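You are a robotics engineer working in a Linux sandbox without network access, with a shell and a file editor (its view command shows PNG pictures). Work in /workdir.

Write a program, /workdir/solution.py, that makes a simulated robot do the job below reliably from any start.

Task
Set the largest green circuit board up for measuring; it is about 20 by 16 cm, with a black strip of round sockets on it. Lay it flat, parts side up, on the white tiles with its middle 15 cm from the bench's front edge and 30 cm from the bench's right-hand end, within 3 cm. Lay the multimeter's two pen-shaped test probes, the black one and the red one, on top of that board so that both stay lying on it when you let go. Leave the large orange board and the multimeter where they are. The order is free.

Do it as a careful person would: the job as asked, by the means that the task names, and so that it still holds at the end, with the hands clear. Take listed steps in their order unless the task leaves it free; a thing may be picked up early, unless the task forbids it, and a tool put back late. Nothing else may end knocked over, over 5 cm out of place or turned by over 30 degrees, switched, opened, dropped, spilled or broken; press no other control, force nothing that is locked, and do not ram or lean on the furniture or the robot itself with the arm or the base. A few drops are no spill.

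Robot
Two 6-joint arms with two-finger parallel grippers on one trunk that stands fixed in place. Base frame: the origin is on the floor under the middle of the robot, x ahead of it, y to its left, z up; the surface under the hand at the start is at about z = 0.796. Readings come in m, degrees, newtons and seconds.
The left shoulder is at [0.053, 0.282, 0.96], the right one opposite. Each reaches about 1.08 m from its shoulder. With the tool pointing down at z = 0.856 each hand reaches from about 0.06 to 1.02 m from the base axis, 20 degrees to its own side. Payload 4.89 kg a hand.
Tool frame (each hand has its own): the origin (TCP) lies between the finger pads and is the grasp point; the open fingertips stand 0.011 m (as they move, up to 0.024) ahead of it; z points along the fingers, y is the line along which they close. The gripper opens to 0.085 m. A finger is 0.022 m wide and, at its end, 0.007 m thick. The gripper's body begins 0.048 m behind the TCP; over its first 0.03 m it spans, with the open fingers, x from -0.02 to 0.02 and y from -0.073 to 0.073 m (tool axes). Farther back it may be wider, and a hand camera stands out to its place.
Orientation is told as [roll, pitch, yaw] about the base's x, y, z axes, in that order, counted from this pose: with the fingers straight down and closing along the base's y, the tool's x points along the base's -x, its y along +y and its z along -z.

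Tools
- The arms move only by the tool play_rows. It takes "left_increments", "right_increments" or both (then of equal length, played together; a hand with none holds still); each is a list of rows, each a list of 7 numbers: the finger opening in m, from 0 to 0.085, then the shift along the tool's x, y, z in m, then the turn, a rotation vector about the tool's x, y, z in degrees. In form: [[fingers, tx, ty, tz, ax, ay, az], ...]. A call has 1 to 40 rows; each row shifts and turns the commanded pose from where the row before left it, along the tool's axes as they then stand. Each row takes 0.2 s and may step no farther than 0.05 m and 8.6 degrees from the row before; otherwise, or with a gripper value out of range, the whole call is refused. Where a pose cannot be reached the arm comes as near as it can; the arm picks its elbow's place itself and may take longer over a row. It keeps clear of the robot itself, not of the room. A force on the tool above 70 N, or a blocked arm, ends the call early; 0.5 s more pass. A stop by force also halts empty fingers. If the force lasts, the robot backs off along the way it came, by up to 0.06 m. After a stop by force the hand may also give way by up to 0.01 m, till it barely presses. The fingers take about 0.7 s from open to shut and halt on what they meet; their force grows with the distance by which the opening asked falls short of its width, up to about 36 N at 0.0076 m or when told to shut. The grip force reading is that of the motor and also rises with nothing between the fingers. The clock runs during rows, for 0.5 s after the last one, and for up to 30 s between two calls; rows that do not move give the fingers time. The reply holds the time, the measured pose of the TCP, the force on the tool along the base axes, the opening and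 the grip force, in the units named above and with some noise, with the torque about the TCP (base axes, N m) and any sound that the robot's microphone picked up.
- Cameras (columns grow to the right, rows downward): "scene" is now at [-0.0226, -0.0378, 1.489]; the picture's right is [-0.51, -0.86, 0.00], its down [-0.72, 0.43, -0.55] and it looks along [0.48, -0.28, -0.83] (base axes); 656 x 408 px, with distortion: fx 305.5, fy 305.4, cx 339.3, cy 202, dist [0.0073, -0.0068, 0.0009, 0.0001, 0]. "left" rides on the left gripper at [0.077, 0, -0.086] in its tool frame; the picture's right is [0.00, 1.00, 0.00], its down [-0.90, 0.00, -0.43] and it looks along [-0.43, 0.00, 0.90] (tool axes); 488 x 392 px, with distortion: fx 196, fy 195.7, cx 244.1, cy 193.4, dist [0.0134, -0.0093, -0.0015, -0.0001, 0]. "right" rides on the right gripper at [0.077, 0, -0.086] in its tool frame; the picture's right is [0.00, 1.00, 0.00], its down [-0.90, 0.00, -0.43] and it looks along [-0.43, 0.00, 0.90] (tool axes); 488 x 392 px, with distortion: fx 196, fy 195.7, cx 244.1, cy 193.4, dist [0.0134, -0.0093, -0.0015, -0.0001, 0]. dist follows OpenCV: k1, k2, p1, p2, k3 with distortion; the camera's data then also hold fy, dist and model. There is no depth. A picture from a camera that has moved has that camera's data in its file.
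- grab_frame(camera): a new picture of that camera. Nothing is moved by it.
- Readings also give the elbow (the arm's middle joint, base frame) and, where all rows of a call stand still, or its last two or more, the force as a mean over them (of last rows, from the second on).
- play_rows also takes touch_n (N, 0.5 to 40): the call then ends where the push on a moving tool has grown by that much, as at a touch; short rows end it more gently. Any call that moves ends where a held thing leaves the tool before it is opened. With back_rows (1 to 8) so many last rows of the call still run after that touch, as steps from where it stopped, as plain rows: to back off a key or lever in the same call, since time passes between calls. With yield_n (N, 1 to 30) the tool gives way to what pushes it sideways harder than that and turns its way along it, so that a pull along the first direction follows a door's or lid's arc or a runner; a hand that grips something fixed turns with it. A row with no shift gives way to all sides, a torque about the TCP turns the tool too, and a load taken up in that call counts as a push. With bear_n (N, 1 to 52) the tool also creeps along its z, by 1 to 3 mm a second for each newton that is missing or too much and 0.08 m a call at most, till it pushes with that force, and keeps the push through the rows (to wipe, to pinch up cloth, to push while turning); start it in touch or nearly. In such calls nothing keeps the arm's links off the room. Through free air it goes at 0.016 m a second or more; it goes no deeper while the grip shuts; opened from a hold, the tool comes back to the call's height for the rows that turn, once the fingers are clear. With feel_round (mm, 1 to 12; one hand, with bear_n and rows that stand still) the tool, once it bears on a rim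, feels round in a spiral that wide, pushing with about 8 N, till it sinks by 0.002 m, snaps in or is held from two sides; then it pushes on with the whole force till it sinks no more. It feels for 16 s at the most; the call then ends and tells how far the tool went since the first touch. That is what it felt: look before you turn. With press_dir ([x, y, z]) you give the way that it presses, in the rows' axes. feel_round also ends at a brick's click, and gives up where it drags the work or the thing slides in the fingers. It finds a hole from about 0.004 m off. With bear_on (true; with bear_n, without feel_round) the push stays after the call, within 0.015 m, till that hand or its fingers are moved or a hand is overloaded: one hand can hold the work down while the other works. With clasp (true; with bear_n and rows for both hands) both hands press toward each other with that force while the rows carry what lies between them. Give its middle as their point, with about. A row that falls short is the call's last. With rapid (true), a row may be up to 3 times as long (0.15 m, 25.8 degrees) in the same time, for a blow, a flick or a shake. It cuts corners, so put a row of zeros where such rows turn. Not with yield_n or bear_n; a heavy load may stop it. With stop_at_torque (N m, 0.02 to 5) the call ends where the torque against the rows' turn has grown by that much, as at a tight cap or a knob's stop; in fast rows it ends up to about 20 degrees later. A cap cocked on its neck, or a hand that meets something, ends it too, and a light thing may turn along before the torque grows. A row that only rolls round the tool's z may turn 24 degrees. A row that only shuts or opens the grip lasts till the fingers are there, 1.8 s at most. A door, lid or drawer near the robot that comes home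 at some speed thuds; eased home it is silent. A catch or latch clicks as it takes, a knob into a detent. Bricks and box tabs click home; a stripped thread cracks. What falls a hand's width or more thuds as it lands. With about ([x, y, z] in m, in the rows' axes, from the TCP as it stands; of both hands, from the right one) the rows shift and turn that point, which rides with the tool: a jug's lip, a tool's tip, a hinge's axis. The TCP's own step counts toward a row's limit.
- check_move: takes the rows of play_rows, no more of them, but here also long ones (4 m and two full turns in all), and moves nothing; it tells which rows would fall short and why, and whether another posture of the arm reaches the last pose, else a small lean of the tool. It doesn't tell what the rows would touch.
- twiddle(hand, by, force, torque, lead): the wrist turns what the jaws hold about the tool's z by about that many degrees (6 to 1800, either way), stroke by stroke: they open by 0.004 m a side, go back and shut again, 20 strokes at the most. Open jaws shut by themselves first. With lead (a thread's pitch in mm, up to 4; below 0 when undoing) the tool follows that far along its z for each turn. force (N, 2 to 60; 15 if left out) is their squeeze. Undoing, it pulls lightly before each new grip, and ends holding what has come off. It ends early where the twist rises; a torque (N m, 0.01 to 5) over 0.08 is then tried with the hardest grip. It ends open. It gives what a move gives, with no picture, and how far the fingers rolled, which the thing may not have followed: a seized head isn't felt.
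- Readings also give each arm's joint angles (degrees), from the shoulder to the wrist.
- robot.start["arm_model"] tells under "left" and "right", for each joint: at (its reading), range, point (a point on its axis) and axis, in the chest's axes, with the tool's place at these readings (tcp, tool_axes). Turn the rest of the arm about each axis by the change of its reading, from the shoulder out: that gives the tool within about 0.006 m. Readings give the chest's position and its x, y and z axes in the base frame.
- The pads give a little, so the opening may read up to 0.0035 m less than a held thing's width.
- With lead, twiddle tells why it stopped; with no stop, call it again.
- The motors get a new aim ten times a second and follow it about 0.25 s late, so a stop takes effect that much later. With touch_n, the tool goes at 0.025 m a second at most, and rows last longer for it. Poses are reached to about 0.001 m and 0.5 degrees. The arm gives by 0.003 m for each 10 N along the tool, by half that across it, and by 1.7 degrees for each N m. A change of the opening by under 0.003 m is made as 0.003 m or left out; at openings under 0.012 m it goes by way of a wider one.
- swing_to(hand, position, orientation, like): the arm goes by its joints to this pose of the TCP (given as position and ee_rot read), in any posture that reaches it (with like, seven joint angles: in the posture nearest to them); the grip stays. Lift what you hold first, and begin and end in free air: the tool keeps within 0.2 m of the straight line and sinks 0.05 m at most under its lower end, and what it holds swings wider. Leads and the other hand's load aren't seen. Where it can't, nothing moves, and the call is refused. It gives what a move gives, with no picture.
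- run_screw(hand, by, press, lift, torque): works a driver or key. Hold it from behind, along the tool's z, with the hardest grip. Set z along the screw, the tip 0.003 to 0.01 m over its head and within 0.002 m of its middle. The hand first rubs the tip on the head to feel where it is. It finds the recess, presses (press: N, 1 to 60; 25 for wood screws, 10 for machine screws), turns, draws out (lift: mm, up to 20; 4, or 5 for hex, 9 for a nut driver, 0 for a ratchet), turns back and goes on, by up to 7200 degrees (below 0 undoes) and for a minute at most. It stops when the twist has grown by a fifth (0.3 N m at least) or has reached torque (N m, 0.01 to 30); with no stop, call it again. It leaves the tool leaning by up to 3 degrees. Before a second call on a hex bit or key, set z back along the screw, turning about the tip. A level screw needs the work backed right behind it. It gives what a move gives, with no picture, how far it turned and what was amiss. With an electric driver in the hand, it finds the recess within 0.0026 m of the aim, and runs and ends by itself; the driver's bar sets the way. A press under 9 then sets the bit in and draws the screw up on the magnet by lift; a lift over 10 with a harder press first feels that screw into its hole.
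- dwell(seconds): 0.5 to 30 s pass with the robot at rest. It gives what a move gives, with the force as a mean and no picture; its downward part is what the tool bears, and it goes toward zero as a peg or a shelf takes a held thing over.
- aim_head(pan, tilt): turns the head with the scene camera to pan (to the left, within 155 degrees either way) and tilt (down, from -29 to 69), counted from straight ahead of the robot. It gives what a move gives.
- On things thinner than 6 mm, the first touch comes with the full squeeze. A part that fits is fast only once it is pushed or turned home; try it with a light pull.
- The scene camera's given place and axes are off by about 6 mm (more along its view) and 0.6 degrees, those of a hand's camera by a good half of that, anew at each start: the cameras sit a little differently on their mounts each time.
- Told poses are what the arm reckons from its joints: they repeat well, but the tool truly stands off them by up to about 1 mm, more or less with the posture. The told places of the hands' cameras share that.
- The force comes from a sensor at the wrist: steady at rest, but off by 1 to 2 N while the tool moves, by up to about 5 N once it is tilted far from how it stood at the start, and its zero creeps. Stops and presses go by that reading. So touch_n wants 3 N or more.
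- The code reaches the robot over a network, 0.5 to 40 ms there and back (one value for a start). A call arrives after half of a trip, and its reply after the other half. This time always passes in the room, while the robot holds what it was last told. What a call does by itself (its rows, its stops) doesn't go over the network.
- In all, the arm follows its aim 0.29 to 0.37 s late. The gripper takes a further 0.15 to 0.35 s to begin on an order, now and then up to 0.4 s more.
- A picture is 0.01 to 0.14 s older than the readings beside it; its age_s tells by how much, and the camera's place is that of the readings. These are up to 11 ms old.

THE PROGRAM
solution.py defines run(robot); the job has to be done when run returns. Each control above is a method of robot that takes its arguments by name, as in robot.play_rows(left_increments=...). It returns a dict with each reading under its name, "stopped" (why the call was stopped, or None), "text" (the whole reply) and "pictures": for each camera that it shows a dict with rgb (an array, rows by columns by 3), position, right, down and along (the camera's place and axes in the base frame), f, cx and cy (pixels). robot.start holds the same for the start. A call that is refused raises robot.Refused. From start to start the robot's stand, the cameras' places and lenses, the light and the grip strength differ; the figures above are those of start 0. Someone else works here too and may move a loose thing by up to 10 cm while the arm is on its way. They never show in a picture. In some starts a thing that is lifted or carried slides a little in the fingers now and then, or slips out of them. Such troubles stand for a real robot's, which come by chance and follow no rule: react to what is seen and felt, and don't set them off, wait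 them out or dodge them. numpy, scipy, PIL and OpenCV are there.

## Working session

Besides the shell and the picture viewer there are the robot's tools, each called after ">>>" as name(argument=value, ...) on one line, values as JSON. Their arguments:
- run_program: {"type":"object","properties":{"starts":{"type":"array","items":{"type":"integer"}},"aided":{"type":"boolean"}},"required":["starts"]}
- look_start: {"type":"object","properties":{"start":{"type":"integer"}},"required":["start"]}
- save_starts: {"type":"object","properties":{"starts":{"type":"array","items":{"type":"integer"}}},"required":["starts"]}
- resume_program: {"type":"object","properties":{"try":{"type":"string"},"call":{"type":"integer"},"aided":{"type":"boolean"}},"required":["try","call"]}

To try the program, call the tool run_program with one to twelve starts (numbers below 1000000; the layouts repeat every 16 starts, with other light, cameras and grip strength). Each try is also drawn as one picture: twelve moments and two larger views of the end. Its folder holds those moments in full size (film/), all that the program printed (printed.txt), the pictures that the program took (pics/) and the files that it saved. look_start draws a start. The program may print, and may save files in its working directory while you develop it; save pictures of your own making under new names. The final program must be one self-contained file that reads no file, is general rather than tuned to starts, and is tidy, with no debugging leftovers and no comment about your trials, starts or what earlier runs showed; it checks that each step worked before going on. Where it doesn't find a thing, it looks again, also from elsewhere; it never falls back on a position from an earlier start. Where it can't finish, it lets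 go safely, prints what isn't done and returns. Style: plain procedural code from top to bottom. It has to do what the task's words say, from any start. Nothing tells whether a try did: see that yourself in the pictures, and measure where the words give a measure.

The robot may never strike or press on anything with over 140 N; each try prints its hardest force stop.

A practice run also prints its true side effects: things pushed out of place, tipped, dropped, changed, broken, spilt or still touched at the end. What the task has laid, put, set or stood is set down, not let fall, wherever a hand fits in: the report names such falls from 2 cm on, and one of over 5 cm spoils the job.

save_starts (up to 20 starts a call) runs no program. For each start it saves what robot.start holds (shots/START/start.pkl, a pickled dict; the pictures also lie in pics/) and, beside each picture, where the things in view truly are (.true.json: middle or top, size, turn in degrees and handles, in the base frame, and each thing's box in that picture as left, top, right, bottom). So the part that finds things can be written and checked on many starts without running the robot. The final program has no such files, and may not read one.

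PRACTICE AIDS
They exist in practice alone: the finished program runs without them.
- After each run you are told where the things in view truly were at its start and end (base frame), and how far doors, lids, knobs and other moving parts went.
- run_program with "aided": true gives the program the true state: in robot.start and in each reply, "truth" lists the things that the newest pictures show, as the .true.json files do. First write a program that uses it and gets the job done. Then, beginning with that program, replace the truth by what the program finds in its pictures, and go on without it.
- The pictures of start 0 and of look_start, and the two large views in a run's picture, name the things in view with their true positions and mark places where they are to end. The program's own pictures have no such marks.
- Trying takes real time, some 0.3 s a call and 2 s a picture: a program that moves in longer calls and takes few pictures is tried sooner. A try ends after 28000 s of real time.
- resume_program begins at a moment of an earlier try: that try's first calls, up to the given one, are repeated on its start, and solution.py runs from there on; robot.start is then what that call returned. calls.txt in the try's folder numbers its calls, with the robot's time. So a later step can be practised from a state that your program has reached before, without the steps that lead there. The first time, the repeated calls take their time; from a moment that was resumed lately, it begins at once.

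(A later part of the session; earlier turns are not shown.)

View /tmp/z.png

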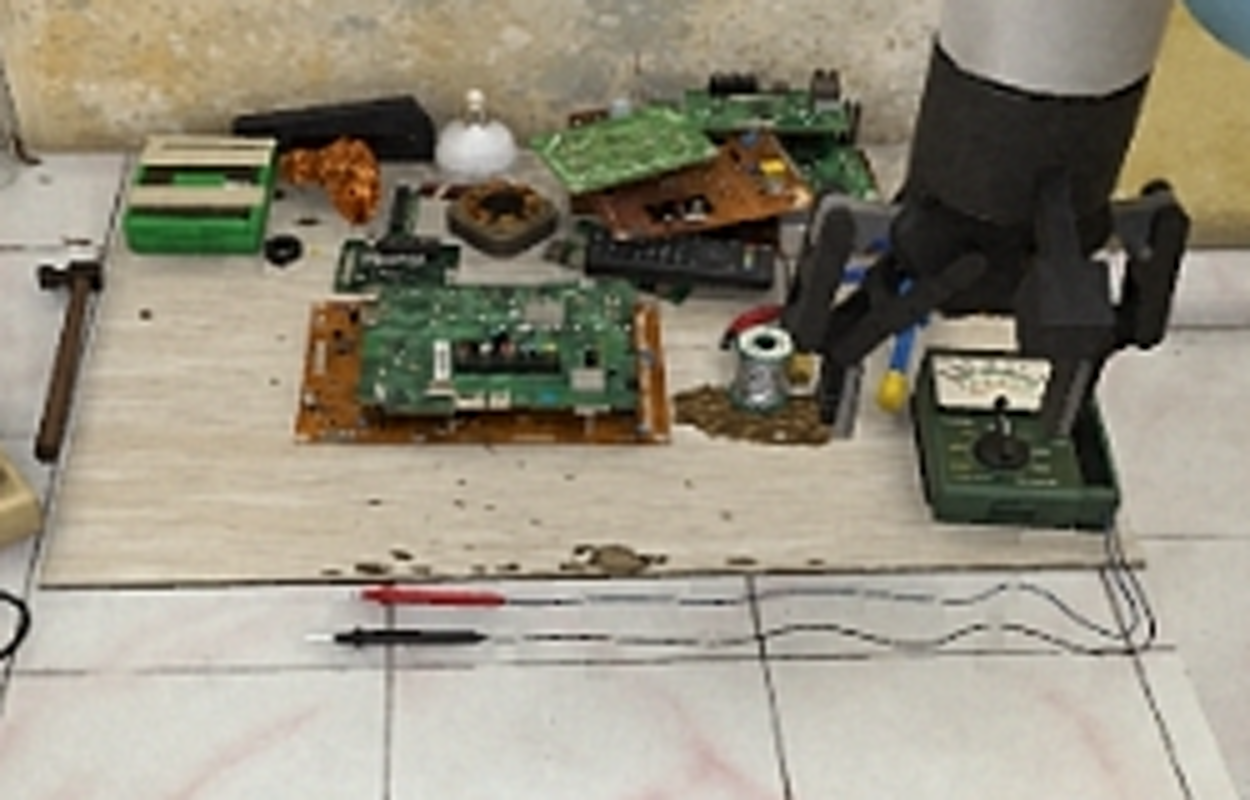

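```bash
mkdir -p /workdir/dev; cd /workdir; cat > dev/base.py <<'E'
import pickle
import numpy as np
import cv2
from scipy.spatial.transform import Rotation as Rot

DOWN = np.diag([-1.0, 1.0, -1.0])
S = {}

def rot(roll=0.0, pitch=0.0, yaw=0.0):
    return Rot.from_euler("xyz", [roll, pitch, yaw], degrees=True).as_matrix() @ DOWN

def pose(hand):
    r = S["last"]
    return np.array(r[hand + "_position"], float), rot(*r[hand + "_ee_rot"])

def rows_to(p0, R0, p1, R1, gap, step=0.04, turn=7.0):
    rv = Rot.from_matrix(R0.T @ R1).as_rotvec()
    n = int(max(1, np.ceil(np.linalg.norm(p1 - p0) / step), np.ceil(np.degrees(np.linalg.norm(rv)) / turn)))
    rows = []
    for i in range(n):
        R = R0 @ Rot.from_rotvec(rv * i / n).as_matrix()
        rows.append([float(gap)] + [float(v) for v in R.T @ (p1 - p0) / n] + [float(v) for v in np.degrees(rv) / n])
    return rows

def play(robot, hand, rows, **kw):
    for i in range(0, len(rows), 40):
        r = robot.play_rows(**{hand + "_increments": rows[i:i + 40]}, **kw)
        S["last"] = r
        if r["stopped"]:
            print("stopped", r["stopped"])
            break
    return r

def move(robot, hand, p, R=None, gap=None, step=0.04, **kw):
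    p0, R0 = pose(hand)
    if gap is not None:
        S[hand] = gap
    r = play(robot, hand, rows_to(p0, R0, np.array(p, float), R0 if R is None else R, S[hand], step), **kw)
    print("move", hand, np.round(p, 4), "->", r[hand + "_position"], r[hand + "_ee_rot"], r[hand+"_force"], r[hand+"_finger_gap"], r[hand+"_joint angles"], list(r["pictures"]))
    return r

def snap(robot, cam, name):
    r = robot.grab_frame(camera=cam)
    pic = r["pictures"][cam]
    pickle.dump((pic, r.get("truth")), open(name + ".pkl", "wb"))
    return pic
E
cat dev/base.py > solution.py; cat >> solution.py <<'E'

def run(robot):
    S["last"] = robot.start; S["left"] = S["right"] = 0.085
    T = {t["name"]: t for t in robot.start["truth"]["things"]} if isinstance(robot.start["truth"], dict) else {t["name"]: t for t in robot.start["truth"]}
    b = np.array(T["green main board"]["centre"])
    r = robot.grab_frame(camera="right"); print(r.keys()); print(r["text"])
    move(robot, "right", [b[0]-0.1, b[1], 1.02], rot(0,0,0)); snap(robot, "right", "a0")
    print(S["last"]["text"])
    move(robot, "right", [b[0], b[1], 0.95], rot(0,0,0)); snap(robot, "right", "a1")
    move(robot, "right", [b[0]-0.02, b[1], 0.90], rot(0,0,0)); snap(robot, "right", "a2")
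    move(robot, "right", [b[0]-0.08, b[1], 0.88], rot(0,-30,0)); snap(robot, "right", "a3")
    move(robot, "right", [b[0]-0.02, b[1], 0.95], rot(0,0,0))
    move(robot, "right", [b[0]-0.02, b[1], 0.95], rot(0,0,90)); snap(robot, "right", "a4")
    move(robot, "right", [b[0]-0.02, b[1], 0.89], rot(0,0,90)); snap(robot, "right", "a5")
    move(robot, "right", [b[0]-0.02, b[1]-0.1, 0.90], rot(30,0,90)); snap(robot, "right", "a6")
    move(robot, "right", [b[0]-0.02, b[1], 0.97], rot(0,0,90))
    move(robot, "right", [b[0]-0.24, b[1]+0.05, 0.92], rot(0,0,90)); snap(robot, "right", "a7")
    move(robot, "right", [b[0]-0.24, b[1]+0.05, 0.86], rot(0,0,0)); snap(robot, "right", "a8")
    move(robot, "right", [b[0]-0.35, b[1]-0.3, 1.05], rot(0,0,0)); snap(robot, "right", "a9")
E
```

```text
(no output)
```

>>> run_program(starts=[4], aided=true)

```text
start 4: the program ran to its end; ended at 19 s after 23 calls; force stops 0; side effects: none; picture: runs/002_start4/film.png
truly, at the start (base frame, m): green main board middle [1.0, 0.03, 0.834], turned -93.0 degrees; tiled bench top [0.888, 0.355, 0.796], turned -90.0 degrees; black test probe middle [0.733, 0.101, 0.802], turned 91.0 degrees; red test probe middle [0.769, 0.086, 0.802], turned 87.0 degrees; black test lead middle [0.738, -0.208, 0.799]; blue test lead middle [0.765, -0.213, 0.799]; multimeter range dial middle [0.863, -0.303, 0.838], turned to 0.0 degrees (shut -120.0, open 80.0); multimeter zero knob middle [0.887, -0.346, 0.838], turned to -60.0 degrees (shut -90.0, open 90.0); green multimeter middle [0.901, -0.32, 0.819], turned -96.0 degrees
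truly, at the end (base frame, m): green main board middle [1.0, 0.03, 0.834], turned -93.0 degrees; tiled bench top [0.888, 0.355, 0.796], turned -90.0 degrees; black test probe middle [0.733, 0.101, 0.802], turned 91.0 degrees; red test probe middle [0.769, 0.086, 0.802], turned 87.0 degrees; black test lead middle [0.738, -0.208, 0.799]; blue test lead middle [0.765, -0.213, 0.799]; multimeter range dial middle [0.863, -0.303, 0.838], turned to 0.0 degrees (shut -120.0, open 80.0); multimeter zero knob middle [0.887, -0.346, 0.838], turned to -60.0 degrees (shut -90.0, open 90.0); green multimeter middle [0.901, -0.32, 0.819], turned -96.0 degrees; solder spool middle [0.971, -0.146, 0.822], turned -65.0 degrees; desoldering pump plunger middle [0.989, -0.261, 0.817], slid to -0.0 (shut 0.0, open 0.085)
truly, parts that move: multimeter range dial turns from -120 (shut) to 80 (open) degrees: 0 at the start, 0 to 0 on the way, 0 at the end; multimeter zero knob turns from -90 (shut) to 90 (open) degrees: -60 at the start, -60 to -60 on the way, -60 at the end; red long-nose pliers handle turns from 0 (shut) to 18 (open) degrees: 18 at the start, 18 to 18 on the way, 18 at the end; desoldering pump plunger slides from 0 (shut) to 85 (open) mm: -0 at the start, -0 to -0 on the way, -0 at the end; multimeter needle turns from -3 (shut) to 96 (open) degrees: -0 at the start, -0 to -0 on the way, -0 at the end; round remote key slides from 0 (shut) to 1 (open) mm: -0 at the start, -0 to -0 on the way, -0 at the end
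osition: [0.5623, 0.233, 1.0683]
left_ee_rot: [0.0, 0.0, 0.0]
left_force: [0.3, -0.2, 0.1]
left_torque: [0.03, 0.01, -0.01]
left_finger_gap: 0.0853
left_finger_force: 0.1
left_joint angles: [6.0, 4.5, 0.0, 96.2, 100.8, 90.0, 5.9]
left_elbow: [0.093, 0.4099, 1.384]
right_position: [0.827, -0.013, 1.0261]
right_ee_rot: [0.1, -0.2, -0.1]
right_force: [0.6, -0.1, -0.5]
right_torque: [0.02, 0.07, 0.0]
right_finger_gap: 0.0853
right_finger_force: 0.0
right_joint angles: [19.1, 67.4, 0.0, 1.0, 68.6, 90.0, 19.1]
right_elbow: [0.428, -0.2848, 1.124]
right hand out of reach, approached as far as the arm can: row 8 (row 8: joint 3 at its end (1 is at the shoulder); short by 0.011 m and 0.0 degrees)
right joints allow a turn about the tool's z of: [150.0, -190.0]
chest position: [0.0002, -0.0001, 0.96]
chest axes: [[1.0, 0.0001, -0.0002], [-0.0001, 1.0, -0.0001], [0.0002, 0.0001, 1.0]]
head pan, tilt: [-2.8, 34.7]
move right [1.   0.03 0.95] -> [0.8287, -0.0136, 1.0245] [0.2, -0.3, -0.1] [0.2, 0.0, 0.2] 0.0853 [19.0, 67.5, 0.0, 1.1, 69.0, 90.0, 19.0] []
move right [0.98 0.03 0.9 ] -> [0.8305, -0.0127, 1.0214] [0.2, -0.5, -0.1] [-0.4, 0.2, 0.1] 0.0853 [19.0, 67.7, 0.0, 1.1, 69.4, 89.9, 19.1] []
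move right [0.92 0.03 0.88] -> [0.9205, 0.0299, 0.8803] [0.2, -29.7, -0.2] [0.8, -0.4, 0.1] 0.0853 [22.4, 65.4, 0.0, 38.3, 131.5, 100.8, 19.8] []
move right [0.98 0.03 0.95] -> [0.9376, 0.0294, 0.9004] [0.3, -21.1, -0.1] [0.4, -0.2, -0.5] 0.0853 [21.1, 77.6, 0.0, 6.4, 103.8, 97.2, 19.9] []
move right [0.98 0.03 0.95] -> [0.9376, 0.0288, 0.9032] [-0.4, -20.5, 3.4] [0.6, 0.0, -0.3] 0.0853 [20.8, 79.2, 0.0, 2.4, 101.1, 96.4, 16.4] []
move right [0.98 0.03 0.89] -> [0.9379, 0.0288, 0.9035] [-0.8, -20.1, 7.1] [0.5, -0.1, -0.3] 0.0853 [20.6, 79.8, 0.0, 1.1, 100.3, 95.3, 12.7] []
move right [ 0.98 -0.07  0.9 ] -> [0.9383, 0.024, 0.9024] [-0.5, -19.0, 10.1] [0.4, 0.1, -0.1] 0.0853 [19.9, 79.5, 0.0, 1.4, 99.5, 93.7, 9.2] []
move right [0.98 0.03 0.97] -> [0.9378, 0.0233, 0.9047] [-0.8, -18.6, 13.3] [0.5, 0.2, -0.4] 0.0853 [19.7, 79.4, 0.0, 1.1, 99.0, 92.9, 6.0] []
move right [0.76 0.08 0.92] -> [0.7598, 0.0798, 0.92] [0.0, 0.1, 90.3] [0.4, -0.3, -0.3] 0.0853 [26.6, 57.5, 0.0, 36.3, 93.8, 90.1, -63.7] []
move right [0.76 0.08 0.86] -> [0.7602, 0.0792, 0.8599] [0.4, 0.0, -0.2] [0.0, -0.1, 0.3] 0.0853 [26.4, 59.0, 0.0, 42.4, 101.5, 89.7, 26.6] []
move right [ 0.65 -0.27  1.05] -> [0.6496, -0.2693, 1.0519] [0.1, -0.2, -0.1] [0.6, 0.1, -0.2] 0.0853 [1.6, 14.8, 0.0, 86.6, 101.5, 89.9, 1.7] []
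```

```bash
cd /workdir; ls runs/002_start4 runs/002_start4/pics; cat runs/002_start4/printed.txt | head -40; cat runs/002_start4/calls.txt; python3 -c "
import cv2,numpy as np,pickle
ims=[pickle.load(open(f'runs/002_start4/a{i}.pkl','rb'))[0]['rgb'][:,:,::-1] for i in [0,3,4,7,8,9]]
cv2.imwrite('/tmp/z.png',np.vstack([np.hstack(ims[:3]),np.hstack(ims[3:])]))
"
```

```text
runs/002_start4:
a0.pkl
a1.pkl
a2.pkl
a3.pkl
a4.pkl
a5.pkl
a6.pkl
a7.pkl
a8.pkl
a9.pkl
calls.txt
film
film.png
pics
printed.txt
solution.py

runs/002_start4/pics:
000_left.json
000_left.png
000_right.json
000_right.png
000_scene.json
000_scene.png
001_right.json
001_right.png
003_right.json
003_right.png
005_right.json
005_right.png
007_right.json
007_right.png
010_right.json
010_right.png
013_right.json
013_right.png
015_right.json
015_right.png
017_right.json
017_right.png
021_right.json
021_right.png
023_right.json
023_right.png
026_right.json
026_right.png
dict_keys(['stopped', 'text', 'taken', 'truth', 'pictures'])
taken
move right [0.9  0.03 1.02] -> [0.827, -0.013, 1.0261] [0.1, -0.2, -0.1] [0.6, -0.1, -0.5] 0.0853 [19.1, 67.4, 0.0, 1.0, 68.6, 90.0, 19.1] []
time_s: 2.4
left_position: [0.5623, 0.233, 1.0683]
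left_ee_rot: [0.0, 0.0, 0.0]
left_force: [0.3, -0.2, 0.1]
left_torque: [0.03, 0.01, -0.01]
left_finger_gap: 0.0853
left_finger_force: 0.1
left_joint angles: [6.0, 4.5, 0.0, 96.2, 100.8, 90.0, 5.9]
left_elbow: [0.093, 0.4099, 1.384]
right_position: [0.827, -0.013, 1.0261]
right_ee_rot: [0.1, -0.2, -0.1]
right_force: [0.6, -0.1, -0.5]
right_torque: [0.02, 0.07, 0.0]
right_finger_gap: 0.0853
right_finger_force: 0.0
right_joint angles: [19.1, 67.4, 0.0, 1.0, 68.6, 90.0, 19.1]
right_elbow: [0.428, -0.2848, 1.124]
right hand out of reach, approached as far as the arm can: row 8 (row 8: joint 3 at its end (1 is at the shoulder); short by 0.011 m and 0.0 degrees)
right joints allow a turn about the tool's z of: [150.0, -190.0]
chest position: [0.0002, -0.0001, 0.96]
chest axes: [[1.0, 0.0001, -0.0002], [-0.0001, 1.0, -0.0001], [0.0002, 0.0001, 1.0]]
head pan, tilt: [-2.8, 34.7]
move right [1.   0.03 0.95] -> [0.8287, -0.0136, 1.0245] [0.2, -0.3, -0.1] [0.2, 0.0, 0.2] 0.0853 [19.0, 67.5, 0.0, 1.1, 69.0, 90.0, 19.0] []
move right [0.98 0.03 0.9 ] -> [0.8305, -0.0127, 1.0214] [0.2, -0.5, -0.1] [-0.4, 0.2, 0.1] 0.0853 [19.0, 67.7, 0.0, 1.1, 69.4, 89.9, 19.1] []
move right [0.92 0.03 0.88] -> [0.9205, 0.0299, 0.8803] [0.2, -29.7, -0.2] [0.8, -0.4, 0.1] 0.0853 [22.4, 65.4, 0.0, 38.3, 131.5, 100.8, 19.8] []
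move right [0.98 0.03 0.95] -> [0.9376, 0.0294, 0.9004] [0.3, -21.1, -0.1] [0.4, -0.2, -0.5] 0.0853 [21.1, 77.6, 0.0, 6.4, 103.8, 97.2, 19.9] []
move right [0.98 0.03 0.95] -> [0.9376, 0.0288, 0.9032] [-0.4, -20.5, 3.4] [0.6, 0.0, -0.3] 0.0853 [20.8, 79.2, 0.0, 2.4, 101.1, 96.4, 16.4] []
move right [0.98 0.03 0.89] -> [0.9379, 0.0288, 0.9035] [-0.8, -20.1, 7.1] [0.5, -0.1, -0.3] 0.0853 [20.6, 79.8, 0.0, 1.1, 100.3, 95.3, 12.7] []
move right [ 0.98 -0.07  0.9 ] -> [0.9383, 0.024, 0.9024] [-0.5, -19.0, 10.1] [0.4, 0.1, -0.1] 0.0853 [19.9, 79.5, 0.0, 1.4, 99.5, 93.7, 9.2] []
move right [0.98 0.03 0.97] -> [0.9378, 0.0233, 0.9047] [-0.8, -18.6, 13.3] [0.5, 0.2, -0.4] 0.0853 [19.7, 79.4, 0.0, 1.1, 99.0, 92.9, 6.0] []
move right [0.76 0.08 0.92] -> [0.7598, 0.0798, 0.92] [0.0, 0.1, 90.3] [0.4, -0.3, -0.3] 0.0853 [26.6, 57.5, 0.0, 36.3, 93.8, 90.1, -63.7] []
move right [0.76 0.08 0.86] -> [0.7602, 0.0792, 0.8599] [0.4, 0.0, -0.2] [0.0, -0.1, 0.3] 0.0853 [26.4, 59.0, 0.0, 42.4, 101.5, 89.7, 26.6] []
move right [ 0.65 -0.27  1.05] -> [0.6496, -0.2693, 1.0519] [0.1, -0.2, -0.1] [0.6, 0.1, -0.2] 0.0853 [1.6, 14.8, 0.0, 86.6, 101.5, 89.9, 1.7] []
1 0.0 s grab_frame
2 2.4 s play_rows
3 2.4 s grab_frame
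4 3.1 s play_rows
5 3.1 s grab_frame
6 3.9 s play_rows
7 4.0 s grab_frame
8 5.7 s play_rows
9 5.7 s grab_frame
10 6.8 s play_rows
11 7.6 s play_rows
12 7.6 s grab_frame
13 8.4 s play_rows
14 8.4 s grab_frame
15 9.2 s play_rows
16 9.2 s grab_frame
17 10.1 s play_rows
18 13.1 s play_rows
19 13.1 s grab_frame
20 16.3 s play_rows
21 16.3 s grab_frame
22 19.1 s play_rows
23 19.1 s grab_frame
```

View /tmp/z.png

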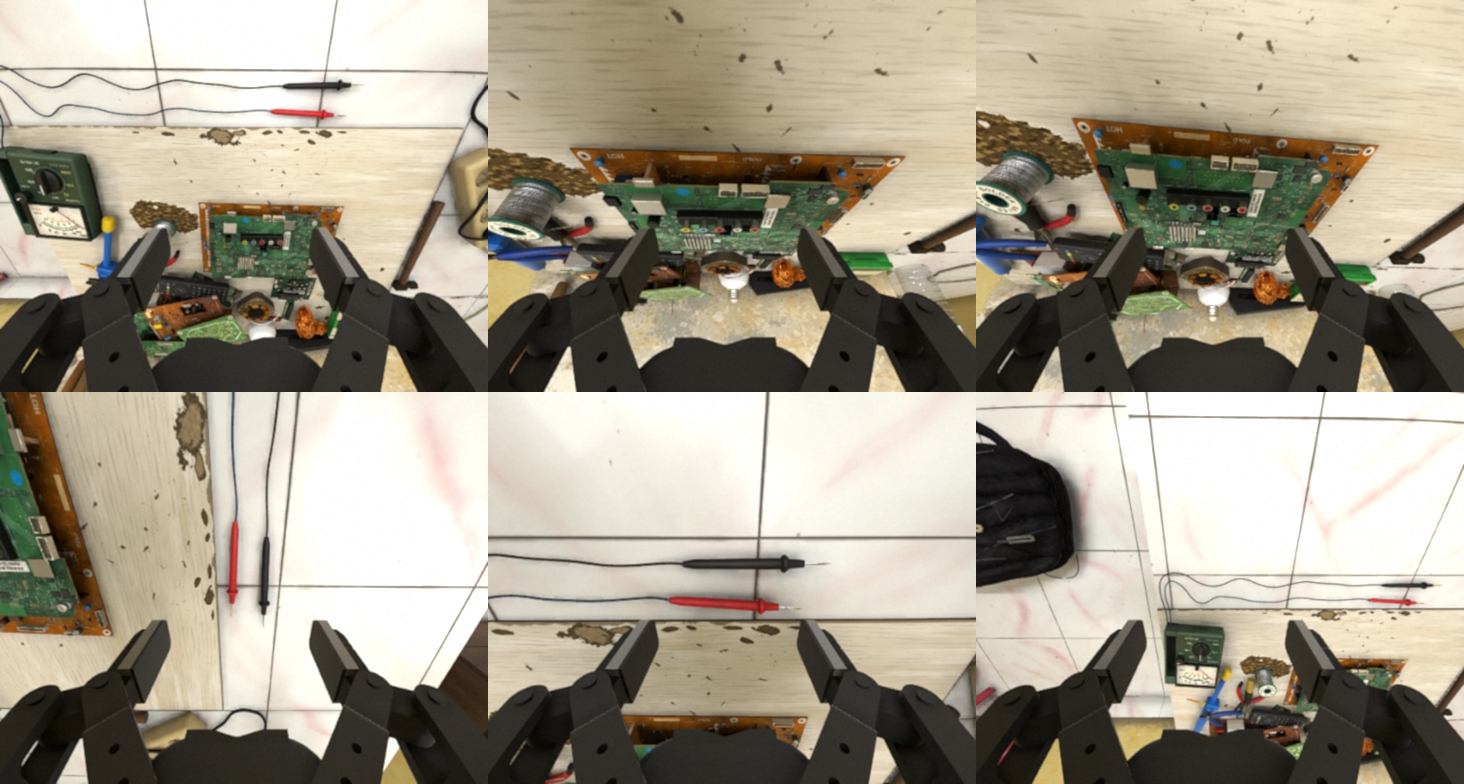

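```bash
cd /workdir; python3 -c "
import cv2,numpy as np,pickle
a=pickle.load(open(f'runs/002_start4/a4.pkl','rb'))[0]['rgb'][:,:,::-1][100:290,80:420]
b=pickle.load(open(f'runs/002_start4/a3.pkl','rb'))[0]['rgb'][:,:,::-1][130:280,80:420]
cv2.imwrite('/tmp/z.png',cv2.resize(np.vstack([a,b]),None,fx=4,fy=4,interpolation=cv2.INTER_CUBIC))
t=pickle.load(open(f'runs/002_start4/a4.pkl','rb'))[1]
for x in (t['things'] if isinstance(t,dict) else t): print(x)
"
```

```text
{'name': 'green main board', 'centre': [1.0, 0.03, 0.834], 'size': [0.198, 0.154, 0.019], 'yaw': -93.0, 'tilt': 0, 'foot_top_z': [0.825, 0.844]}
{'name': 'tiled bench', 'top': [0.888, 0.355, 0.796], 'size': [1.49, 0.875], 'yaw': -90.0}
{'name': 'black test probe', 'centre': [0.733, 0.101, 0.802], 'size': [0.112, 0.014, 0.014], 'yaw': 91.0, 'tilt': 2, 'foot_top_z': [0.793, 0.811]}
{'name': 'red test probe', 'centre': [0.769, 0.086, 0.802], 'size': [0.112, 0.014, 0.014], 'yaw': 87.0, 'tilt': 2, 'foot_top_z': [0.793, 0.811]}
{'name': 'orange power board', 'centre': [1.005, 0.039, 0.812], 'size': [0.262, 0.17, 0.025], 'yaw': -92.0, 'tilt': 0, 'foot_top_z': [0.8, 0.825]}
{'name': 'solder spool', 'centre': [0.971, -0.146, 0.822], 'size': [0.068, 0.045, 0.044], 'yaw': -65.0, 'tilt': 0, 'foot_top_z': [0.8, 0.844]}
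{'name': 'small dark green board', 'centre': [1.136, 0.104, 0.808], 'size': [0.092, 0.072, 0.016], 'yaw': -96.0, 'tilt': 0, 'foot_top_z': [0.8, 0.816]}
{'name': 'flat black remote', 'centre': [1.114, -0.113, 0.82], 'size': [0.146, 0.044, 0.016], 'yaw': -101.0, 'tilt': 0, 'foot_top_z': [0.812, 0.828]}
{'name': 'round remote key', 'centre': [1.109, -0.138, 0.829], 'moves': 'slides', 'axis': [0.0, 0.0, -1.0], 'now': -0.0, 'shut_open': [0.0, 0.001]}
{'name': 'green input board', 'centre': [1.149, -0.08, 0.819], 'size': [0.122, 0.078, 0.038], 'yaw': -122.0, 'tilt': 0, 'foot_top_z': [0.8, 0.837]}
{'name': 'black and yellow screwdriver', 'centre': [1.058, -0.193, 0.811], 'size': [0.158, 0.02, 0.02], 'yaw': -3.0, 'tilt': 27, 'foot_top_z': [0.796, 0.827]}
{'name': 'red long-nose pliers handle', 'centre': [1.063, -0.176, 0.805], 'moves': 'turns', 'axis': [0.0, 0.0, -1.0], 'pivot': [1.079, -0.204, 0.805], 'now': 18.0, 'shut_open': [0.0, 18.0]}
{'name': 'fan motor stator', 'centre': [1.19, 0.027, 0.816], 'size': [0.102, 0.089, 0.033], 'yaw': -93.0, 'tilt': 0, 'foot_top_z': [0.8, 0.833]}
{'name': 'red long-nose pliers', 'centre': [1.067, -0.213, 0.805], 'size': [0.136, 0.039, 0.01], 'yaw': -14.0, 'tilt': 0, 'foot_top_z': [0.8, 0.81]}
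{'name': 'light green upturned board', 'centre': [1.205, -0.075, 0.853], 'size': [0.13, 0.08, 0.02], 'yaw': -66.0, 'tilt': 2, 'foot_top_z': [0.84, 0.866]}
{'name': 'black plastic ring', 'centre': [1.158, 0.193, 0.804], 'size': [0.03, 0.037, 0.008], 'yaw': -90.0, 'tilt': 0, 'foot_top_z': [0.8, 0.808]}
```

View /tmp/z.png

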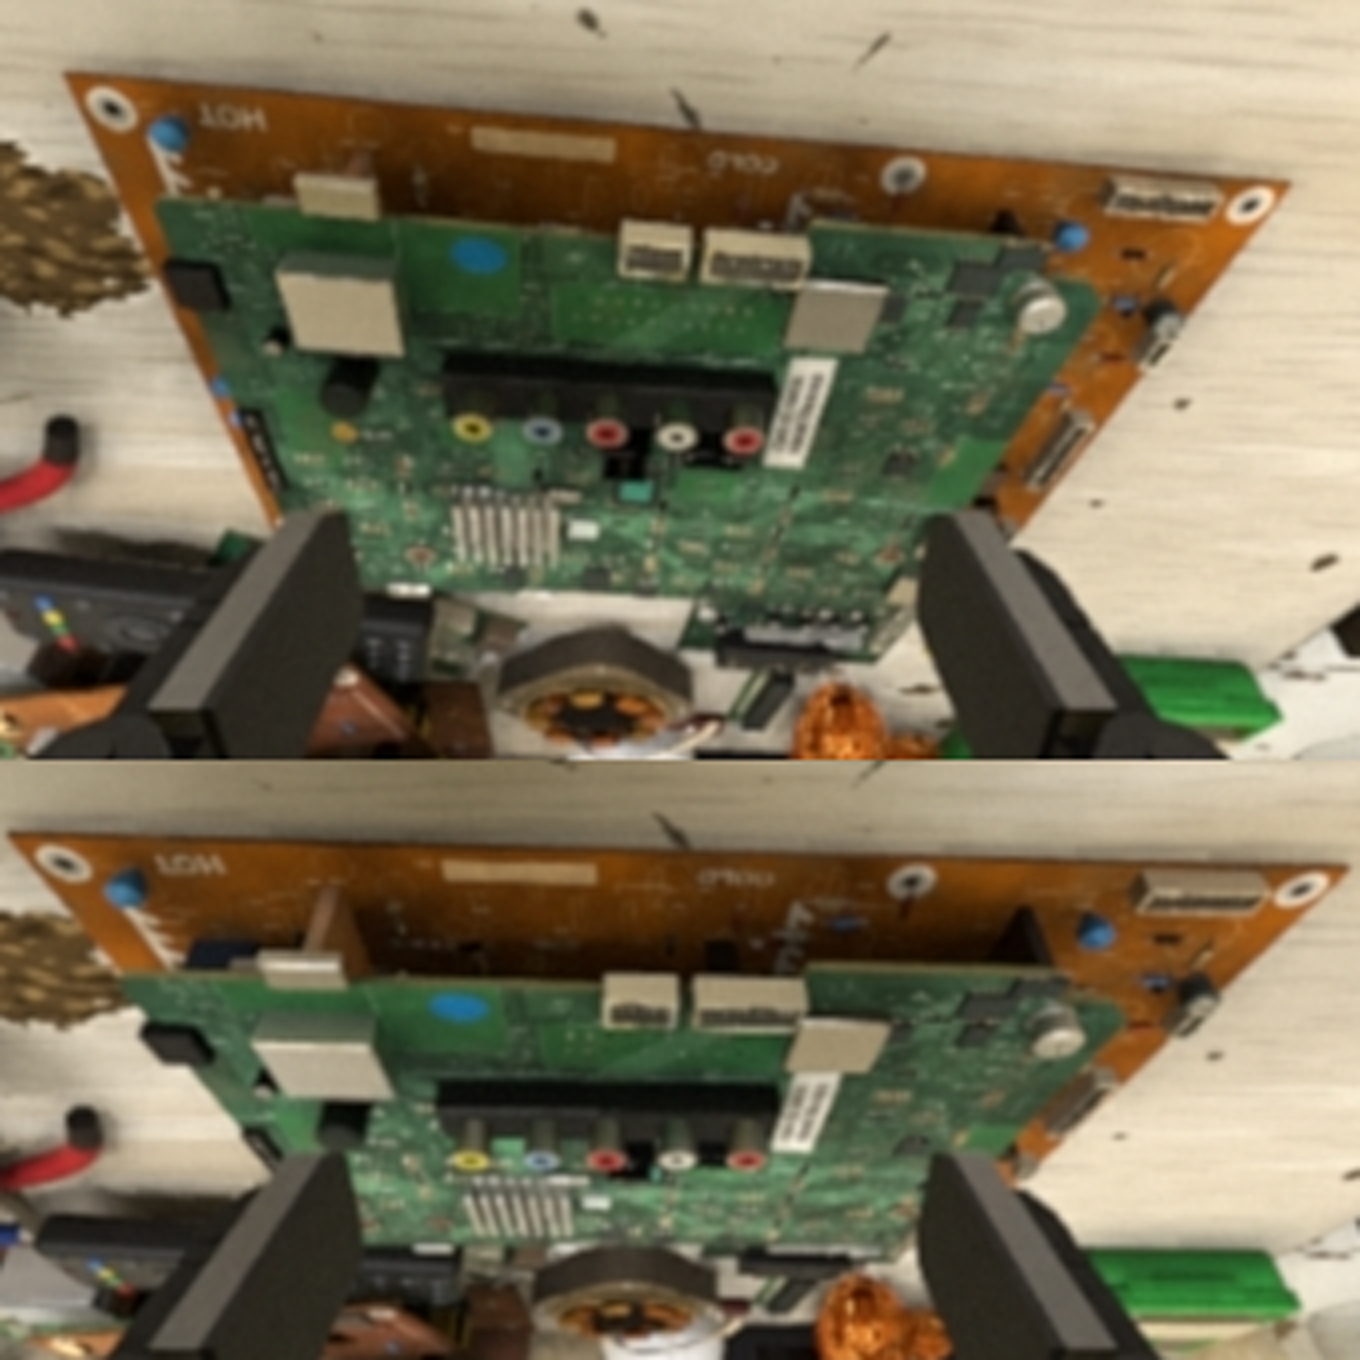

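```bash
cd /workdir; cat > dev/kin.py <<'E'
import pickle, numpy as np
from scipy.spatial.transform import Rotation as Rot
from scipy.optimize import least_squares
DOWN = np.diag([-1.0, 1.0, -1.0])
def rot(roll=0.0, pitch=0.0, yaw=0.0):
    return Rot.from_euler("xyz", [roll, pitch, yaw], degrees=True).as_matrix() @ DOWN
st=pickle.load(open('/workdir/shots/0/start.pkl','rb'))
M=st['arm_model']
def fk(hand,q,pts=False):
    m=M[hand]; R=np.eye(3); t=np.zeros(3); P=[]
    for a,p,d in zip(m['axis'],m['point'],np.radians(np.array(q)-m['at'])):
        P.append(R@np.array(p)+t+[0,0,0.96])
        Q=Rot.from_rotvec(np.array(a)*d).as_matrix()
        t=t+R@(np.array(p)-Q@p); R=R@Q
    if pts: return P
    return R@m['tcp']+t+[0,0,0.96], R@np.array(m['tool_axes']).T
def ik(hand,p,R,q0):
    def f(x):
        q=np.insert(x,2,0); pp,RR=fk(hand,q)
        return np.r_[pp-p,0.3*Rot.from_matrix(RR.T@R).as_rotvec()]
    rg=np.delete(np.array(M[hand]['range']),2,0)
    r=least_squares(f,np.delete(np.array(q0,float),2),bounds=(rg[:,0],rg[:,1]))
    return np.insert(r.x,2,0), np.linalg.norm(r.fun)
if __name__=="__main__":
    print(fk('right',[22.4, 65.4, 0.0, 38.3, 131.5, 100.8, 19.8])[0])
    for hand in ['left','right']:
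      for p in [(0.975,0.035,0.845),(0.975,0.035,0.88),(0.925,-0.015,0.845),(0.925,0.035,0.845),(1.05,0.035,0.845),(0.55,-0.135,0.815)]:
        for pit in [10,20,25,30,35,40,50,60]:
            R=Rot.from_euler('y',-pit,degrees=True).as_matrix()@rot(0,0,180)
            q,e=ik(hand,np.array(p),R,[20,60,0,40,120,90,-150])
            if e<1e-3 and q[3]>12: print(hand,p,pit,q.round(0),round(e,4)); 
E
python3 dev/kin.py
```

```text
[0.91990229 0.03022228 0.88033514]
left (0.975, 0.035, 0.845) 25 [  17.   74.    0.   23.  122.   97. -165.] 0.0
left (0.975, 0.035, 0.845) 30 [  17.   71.    0.   32.  132.   98. -165.] 0.0
left (0.975, 0.035, 0.845) 35 [  17.   70.    0.   38.  141.  100. -166.] 0.0
left (0.975, 0.035, 0.845) 40 [  18.   69.    0.   42.  150.  101. -166.] 0.0
left (0.975, 0.035, 0.845) 50 [  18.   70.    0.   47.  166.  104. -168.] 0.0
left (0.975, 0.035, 0.845) 60 [  19.   73.    0.   49.  180.  106. -170.] 0.0
left (0.975, 0.035, 0.88) 25 [  17.   73.    0.   21.  118.   97. -165.] 0.0
left (0.975, 0.035, 0.88) 30 [  17.   70.    0.   30.  129.   98. -165.] 0.0
left (0.975, 0.035, 0.88) 35 [  17.   68.    0.   37.  138.  100. -166.] 0.0
left (0.975, 0.035, 0.88) 40 [  18.   67.    0.   42.  147.  101. -166.] 0.0
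left (0.975, 0.035, 0.88) 50 [  18.   67.    0.   48.  163.  104. -168.] 0.0
left (0.975, 0.035, 0.88) 60 [  19.   70.    0.   50.  178.  106. -170.] 0.0
left (0.925, -0.015, 0.845) 20 [  20.   71.    0.   27.  117.   97. -161.] 0.0
left (0.925, -0.015, 0.845) 25 [  21.   68.    0.   35.  127.   99. -161.] 0.0
left (0.925, -0.015, 0.845) 30 [  21.   67.    0.   41.  136.  101. -161.] 0.0
left (0.925, -0.015, 0.845) 35 [  22.   66.    0.   46.  145.  102. -162.] 0.0
left (0.925, -0.015, 0.845) 40 [  22.   66.    0.   49.  153.  104. -163.] 0.0
left (0.925, -0.015, 0.845) 50 [  23.   67.    0.   54.  168.  107. -165.] 0.0
left (0.925, -0.015, 0.845) 60 [  24.   70.    0.   55.  182.  110. -168.] 0.0
left (0.925, 0.035, 0.845) 10 [  17.   74.    0.   18.  101.   93. -164.] 0.0
left (0.925, 0.035, 0.845) 20 [  17.   66.    0.   39.  123.   96. -164.] 0.0
left (0.925, 0.035, 0.845) 25 [  18.   64.    0.   45.  133.   97. -164.] 0.0
left (0.925, 0.035, 0.845) 30 [  18.   62.    0.   50.  141.   99. -164.] 0.0
left (0.925, 0.035, 0.845) 35 [  19.   62.    0.   54.  150.  101. -165.] 0.0
left (0.925, 0.035, 0.845) 40 [  19.   62.    0.   57.  158.  102. -165.] 0.0
left (0.925, 0.035, 0.845) 50 [  20.   64.    0.   61.  173.  105. -167.] 0.0
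left (0.925, 0.035, 0.845) 60 [  20.   67.    0.   62.  187.  107. -170.] 0.0
left (1.05, 0.035, 0.845) 60 [  17.   89.    0.   13.  161.  105. -171.] 0.0
left (0.55, -0.135, 0.815) 10 [  40.   42.    0.   84.  134.   96. -140.] 0.0
left (0.55, -0.135, 0.815) 20 [  42.   42.    0.   89.  146.  103. -139.] 0.0
left (0.55, -0.135, 0.815) 25 [  44.   42.    0.   92.  153.  107. -139.] 0.0
left (0.55, -0.135, 0.815) 30 [  45.   43.    0.   93.  159.  111. -139.] 0.0
left (0.55, -0.135, 0.815) 35 [  46.   44.    0.   95.  165.  114. -140.] 0.0
left (0.55, -0.135, 0.815) 40 [  47.   46.    0.   96.  171.  118. -141.] 0.0
left (0.55, -0.135, 0.815) 50 [  49.   50.    0.   97.  184.  125. -144.] 0.0
left (0.55, -0.135, 0.815) 60 [  51.   55.    0.   96.  198.  132. -149.] 0.0
right (0.975, 0.035, 0.845) 35 [  22.   79.    0.   18.  131.  102. -162.] 0.0
right (0.975, 0.035, 0.845) 40 [  22.   77.    0.   26.  141.  104. -163.] 0.0
right (0.975, 0.035, 0.845) 50 [  23.   76.    0.   33.  157.  107. -165.] 0.0
right (0.975, 0.035, 0.845) 60 [  24.   79.    0.   35.  172.  110. -168.] 0.0
right (0.975, 0.035, 0.88) 35 [  22.   78.    0.   17.  127.  102. -162.] 0.0
right (0.975, 0.035, 0.88) 40 [  22.   75.    0.   25.  138.  104. -163.] 0.0
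right (0.975, 0.035, 0.88) 50 [  23.   74.    0.   34.  155.  107. -165.] 0.0
right (0.975, 0.035, 0.88) 60 [  24.   76.    0.   36.  170.  110. -168.] 0.0
right (0.925, -0.015, 0.845) 20 [  19.   68.    0.   35.  121.   96. -162.] 0.0
right (0.925, -0.015, 0.845) 25 [  19.   65.    0.   41.  131.   98. -163.] 0.0
right (0.925, -0.015, 0.845) 30 [  19.   64.    0.   47.  139.  100. -163.] 0.0
right (0.925, -0.015, 0.845) 35 [  20.   63.    0.   51.  148.  101. -164.] 0.0
right (0.925, -0.015, 0.845) 40 [  20.   63.    0.   54.  156.  103. -164.] 0.0
right (0.925, -0.015, 0.845) 50 [  21.   65.    0.   58.  171.  106. -166.] 0.0
right (0.925, -0.015, 0.845) 60 [  22.   68.    0.   59.  185.  109. -169.] 0.0
right (0.925, 0.035, 0.845) 20 [  22.   75.    0.   20.  113.   97. -160.] 0.0
right (0.925, 0.035, 0.845) 25 [  22.   71.    0.   30.  124.   99. -160.] 0.0
right (0.925, 0.035, 0.845) 30 [  23.   69.    0.   37.  134.  101. -160.] 0.0
right (0.925, 0.035, 0.845) 35 [  23.   68.    0.   42.  142.  103. -161.] 0.0
right (0.925, 0.035, 0.845) 40 [  24.   67.    0.   46.  151.  105. -162.] 0.0
right (0.925, 0.035, 0.845) 50 [  24.   69.    0.   50.  166.  108. -164.] 0.0
right (0.925, 0.035, 0.845) 60 [  25.   72.    0.   51.  180.  112. -167.] 0.0
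right (0.55, -0.135, 0.815) 10 [  18.   24.    0.  118.  152.   93. -162.] 0.0
right (0.55, -0.135, 0.815) 20 [  19.   25.    0.  124.  168.   97. -162.] 0.0
right (0.55, -0.135, 0.815) 25 [  20.   26.    0.  126.  176.   98. -162.] 0.0
right (0.55, -0.135, 0.815) 30 [  21.   28.    0.  128.  184.  100. -162.] 0.0
right (0.55, -0.135, 0.815) 35 [  22.   30.    0.  130.  193.  102. -162.] 0.0
right (0.55, -0.135, 0.815) 40 [  23.   33.    0.  131.  202.  104. -162.] 0.0
right (0.55, -0.135, 0.815) 50 [  24.   40.    0.  132.  219.  108. -164.] 0.0
right (0.55, -0.135, 0.815) 60 [  26.   48.    0.  131.  236.  112. -166.] 0.0
```

```bash
cd /workdir; cat dev/base.py > solution.py; cat >> solution.py <<'E'

def lean(pitch, yaw=0, roll=0):
    return Rot.from_euler("xyz", [roll, -pitch, yaw], degrees=True).as_matrix() @ rot(0, 0, 180)

def run(robot):
    S["last"] = robot.start; S["left"] = S["right"] = 0.085
    T = {t["name"]: t for t in robot.start["truth"]["things"]} if isinstance(robot.start["truth"], dict) else {t["name"]: t for t in robot.start["truth"]}
    b = np.array(T["green main board"]["centre"])
    move(robot, "left", [0.7, 0.15, 1.0], rot(0,0,90))
    move(robot, "left", [b[0]-0.15, b[1], 1.0], lean(30)); snap(robot, "left", "b0")
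    k = 1
    for dx, dy, z, p, yw in [(-0.06,0,0.96,30,0),(-0.03,0,0.92,30,0),(-0.03,0,0.88,30,0),(-0.03,0.06,0.88,30,0),(-0.03,-0.06,0.88,30,0),(-0.08,-0.06,0.88,30,0),(-0.08,0.06,0.88,30,0),(-0.08,0,0.88,30,0),(0.02,0,0.88,40,0),(-0.08,0,0.86,55,0),(-0.13,0,0.86,60,0)]:
        move(robot, "left", [b[0]+dx, b[1]+dy, z], lean(p,yw)); snap(robot, "left", f"b{k}"); k += 1
E
```

```text
(no output)
```

>>> run_program(starts=[5], aided=true)

```text
start 5: the program ran to its end; ended at 16 s after 25 calls; force stops 0; side effects: none; picture: runs/003_start5/film.png
truly, at the start (base frame, m): green main board middle [0.95, 0.03, 0.834], turned -93.0 degrees; tiled bench top [0.838, 0.355, 0.796], turned -90.0 degrees; black test probe middle [0.683, 0.101, 0.802], turned 91.0 degrees; red test probe middle [0.719, 0.086, 0.802], turned 87.0 degrees; multimeter range dial middle [0.813, -0.303, 0.838], turned to 0.0 degrees (shut -120.0, open 80.0); cream power strip middle [0.859, 0.403, 0.813], turned -147.0 degrees; black test lead middle [0.688, -0.208, 0.799]; multimeter zero knob middle [0.837, -0.346, 0.838], turned to -60.0 degrees (shut -90.0, open 90.0); blue test lead middle [0.715, -0.213, 0.799]; blue rag middle [0.779, 0.53, 0.81], its own corners [[0.81, 0.592, 0.797], [0.895, 0.474, 0.817], [0.792, 0.505, 0.834], [0.676, 0.636, 0.8]], 27% lying open; soldering iron cord middle [0.723, 0.552, 0.805]; soldering iron plug middle [0.912, 0.433, 0.823], turned -147.0 degrees; green multimeter middle [0.851, -0.32, 0.819], turned -96.0 degrees; small hammer middle [0.974, 0.351, 0.804], turned -89.0 degrees; desoldering pump plunger middle [0.939, -0.261, 0.817], slid to -0.0 (shut 0.0, open 0.085); solder spool middle [0.921, -0.146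, 0.822], turned -65.0 degrees
truly, at the end (base frame, m): green main board middle [0.95, 0.03, 0.834], turned -93.0 degrees; tiled bench top [0.838, 0.355, 0.796], turned -90.0 degrees; black test probe middle [0.683, 0.101, 0.802], turned 91.0 degrees; red test probe middle [0.719, 0.086, 0.802], turned 87.0 degrees; orange power board middle [0.955, 0.039, 0.812], turned -92.0 degrees; solder spool middle [0.921, -0.146, 0.822], turned -65.0 degrees; multimeter range dial middle [0.813, -0.303, 0.838], turned to 0.0 degrees (shut -120.0, open 80.0); small dark green board middle [1.086, 0.104, 0.808], turned -96.0 degrees; black test lead middle [0.688, -0.208, 0.799]; multimeter zero knob middle [0.837, -0.346, 0.838], turned to -60.0 degrees (shut -90.0, open 90.0); blue test lead middle [0.715, -0.213, 0.799]; flat black remote middle [1.064, -0.113, 0.82], turned -101.0 degrees; black and yellow screwdriver middle [1.008, -0.193, 0.811], turned -3.0 degrees; round remote key middle [1.059, -0.138, 0.829], slid to -0.0 (shut 0.0, open 0.001); blue remote key middle [1.041, -0.162, 0.829], slid to -0.0 (shut 0.0, open 0.001); green input board middle [1.099, -0.08, 0.819], turned -122.0 degrees
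truly, parts that move: multimeter range dial turns from -120 (shut) to 80 (open) degrees: 0 at the start, 0 to 0 on the way, 0 at the end; multimeter zero knob turns from -90 (shut) to 90 (open) degrees: -60 at the start, -60 to -60 on the way, -60 at the end; desoldering pump plunger slides from 0 (shut) to 85 (open) mm: -0 at the start, -0 to -0 on the way, -0 at the end; red long-nose pliers handle turns from 0 (shut) to 18 (open) degrees: 18 at the start, 18 to 18 on the way, 18 at the end; multimeter needle turns from -3 (shut) to 96 (open) degrees: -0 at the start, -0 to -0 on the way, -0 at the end; blue remote key slides from 0 (shut) to 1 (open) mm: -0 at the start, -0 to -0 on the way, -0 at the end; round remote key slides from 0 (shut) to 1 (open) mm: -0 at the start, -0 to -0 on the way, -0 at the end
move left [0.7  0.15 1.  ] -> [0.7, 0.1497, 1.0] [-0.1, 0.1, 90.1] [-0.3, 0.6, -0.2] 0.0853 [11.7, 28.1, 0.0, 75.6, 103.8, 90.0, 101.8] []
move left [0.8  0.03 1.  ] -> [0.7767, 0.0592, 0.9995] [-5.0, 23.5, 156.8] [0.1, 0.2, -1.0] 0.0853 [18.0, 33.7, 0.0, 76.3, 133.8, 93.0, 175.2] []
move left [0.89 0.03 0.96] -> [0.7808, 0.0589, 0.9981] [-5.1, 23.5, 156.7] [-0.1, -0.1, -0.5] 0.0853 [17.9, 34.2, 0.0, 75.6, 133.6, 92.9, 175.1] []
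move left [0.92 0.03 0.92] -> [0.7909, 0.059, 0.9933] [-4.7, 24.1, 157.4] [-0.3, 0.0, -1.0] 0.0853 [17.6, 35.4, 0.0, 74.6, 134.4, 92.6, 175.4] []
move left [0.92 0.03 0.88] -> [0.8001, 0.0594, 0.9857] [-4.9, 24.6, 157.3] [-0.1, 0.0, -1.4] 0.0853 [17.4, 36.7, 0.0, 73.8, 135.5, 92.6, 175.2] []
move left [0.92 0.09 0.88] -> [0.8084, 0.0632, 0.978] [-4.5, 25.0, 157.9] [-0.1, -0.5, -0.9] 0.0853 [16.9, 37.8, 0.0, 73.3, 136.4, 92.3, 175.3] []
move left [ 0.92 -0.03  0.88] -> [0.8115, 0.0619, 0.9766] [-4.5, 25.1, 157.9] [-0.5, -0.1, -0.9] 0.0853 [16.9, 38.3, 0.0, 72.8, 136.5, 92.3, 175.3] []
move left [ 0.87 -0.03  0.88] -> [0.8131, 0.0617, 0.9744] [-4.5, 25.1, 157.9] [-0.4, -0.1, -0.8] 0.0853 [16.9, 38.7, 0.0, 72.5, 136.5, 92.3, 175.3] []
move left [0.87 0.09 0.88] -> [0.8188, 0.0653, 0.9663] [-4.6, 25.6, 158.4] [-0.1, -0.2, -1.2] 0.0853 [16.5, 39.4, 0.0, 72.7, 138.0, 92.4, 175.4] []
move left [0.87 0.03 0.88] -> [0.8206, 0.0651, 0.9639] [-4.6, 25.6, 158.4] [-0.2, -0.1, -1.1] 0.0853 [16.5, 39.8, 0.0, 72.5, 138.1, 92.4, 175.4] []
move left [0.97 0.03 0.88] -> [0.831, 0.0653, 0.9587] [-4.9, 26.5, 158.2] [-0.5, -0.2, -1.3] 0.0853 [16.3, 41.1, 0.0, 71.5, 139.4, 92.5, 175.2] []
move left [0.87 0.03 0.86] -> [0.8328, 0.0652, 0.9546] [-5.0, 27.8, 158.2] [0.0, 0.2, -0.8] 0.0853 [16.3, 41.3, 0.0, 72.5, 142.0, 92.4, 175.2] []
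move left [0.82 0.03 0.86] -> [0.8326, 0.0652, 0.9516] [-5.3, 28.8, 158.1] [0.0, -0.3, -0.9] 0.0853 [16.4, 41.3, 0.0, 73.6, 144.0, 92.6, 175.1] []
```

```bash
cd /workdir; sed -i 's/\[0.7, 0.15, 1.0\], rot(0,0,90)/[0.7, 0.15, 1.0], rot(0,0,-90)/' solution.py
```

```text
(no output)
```

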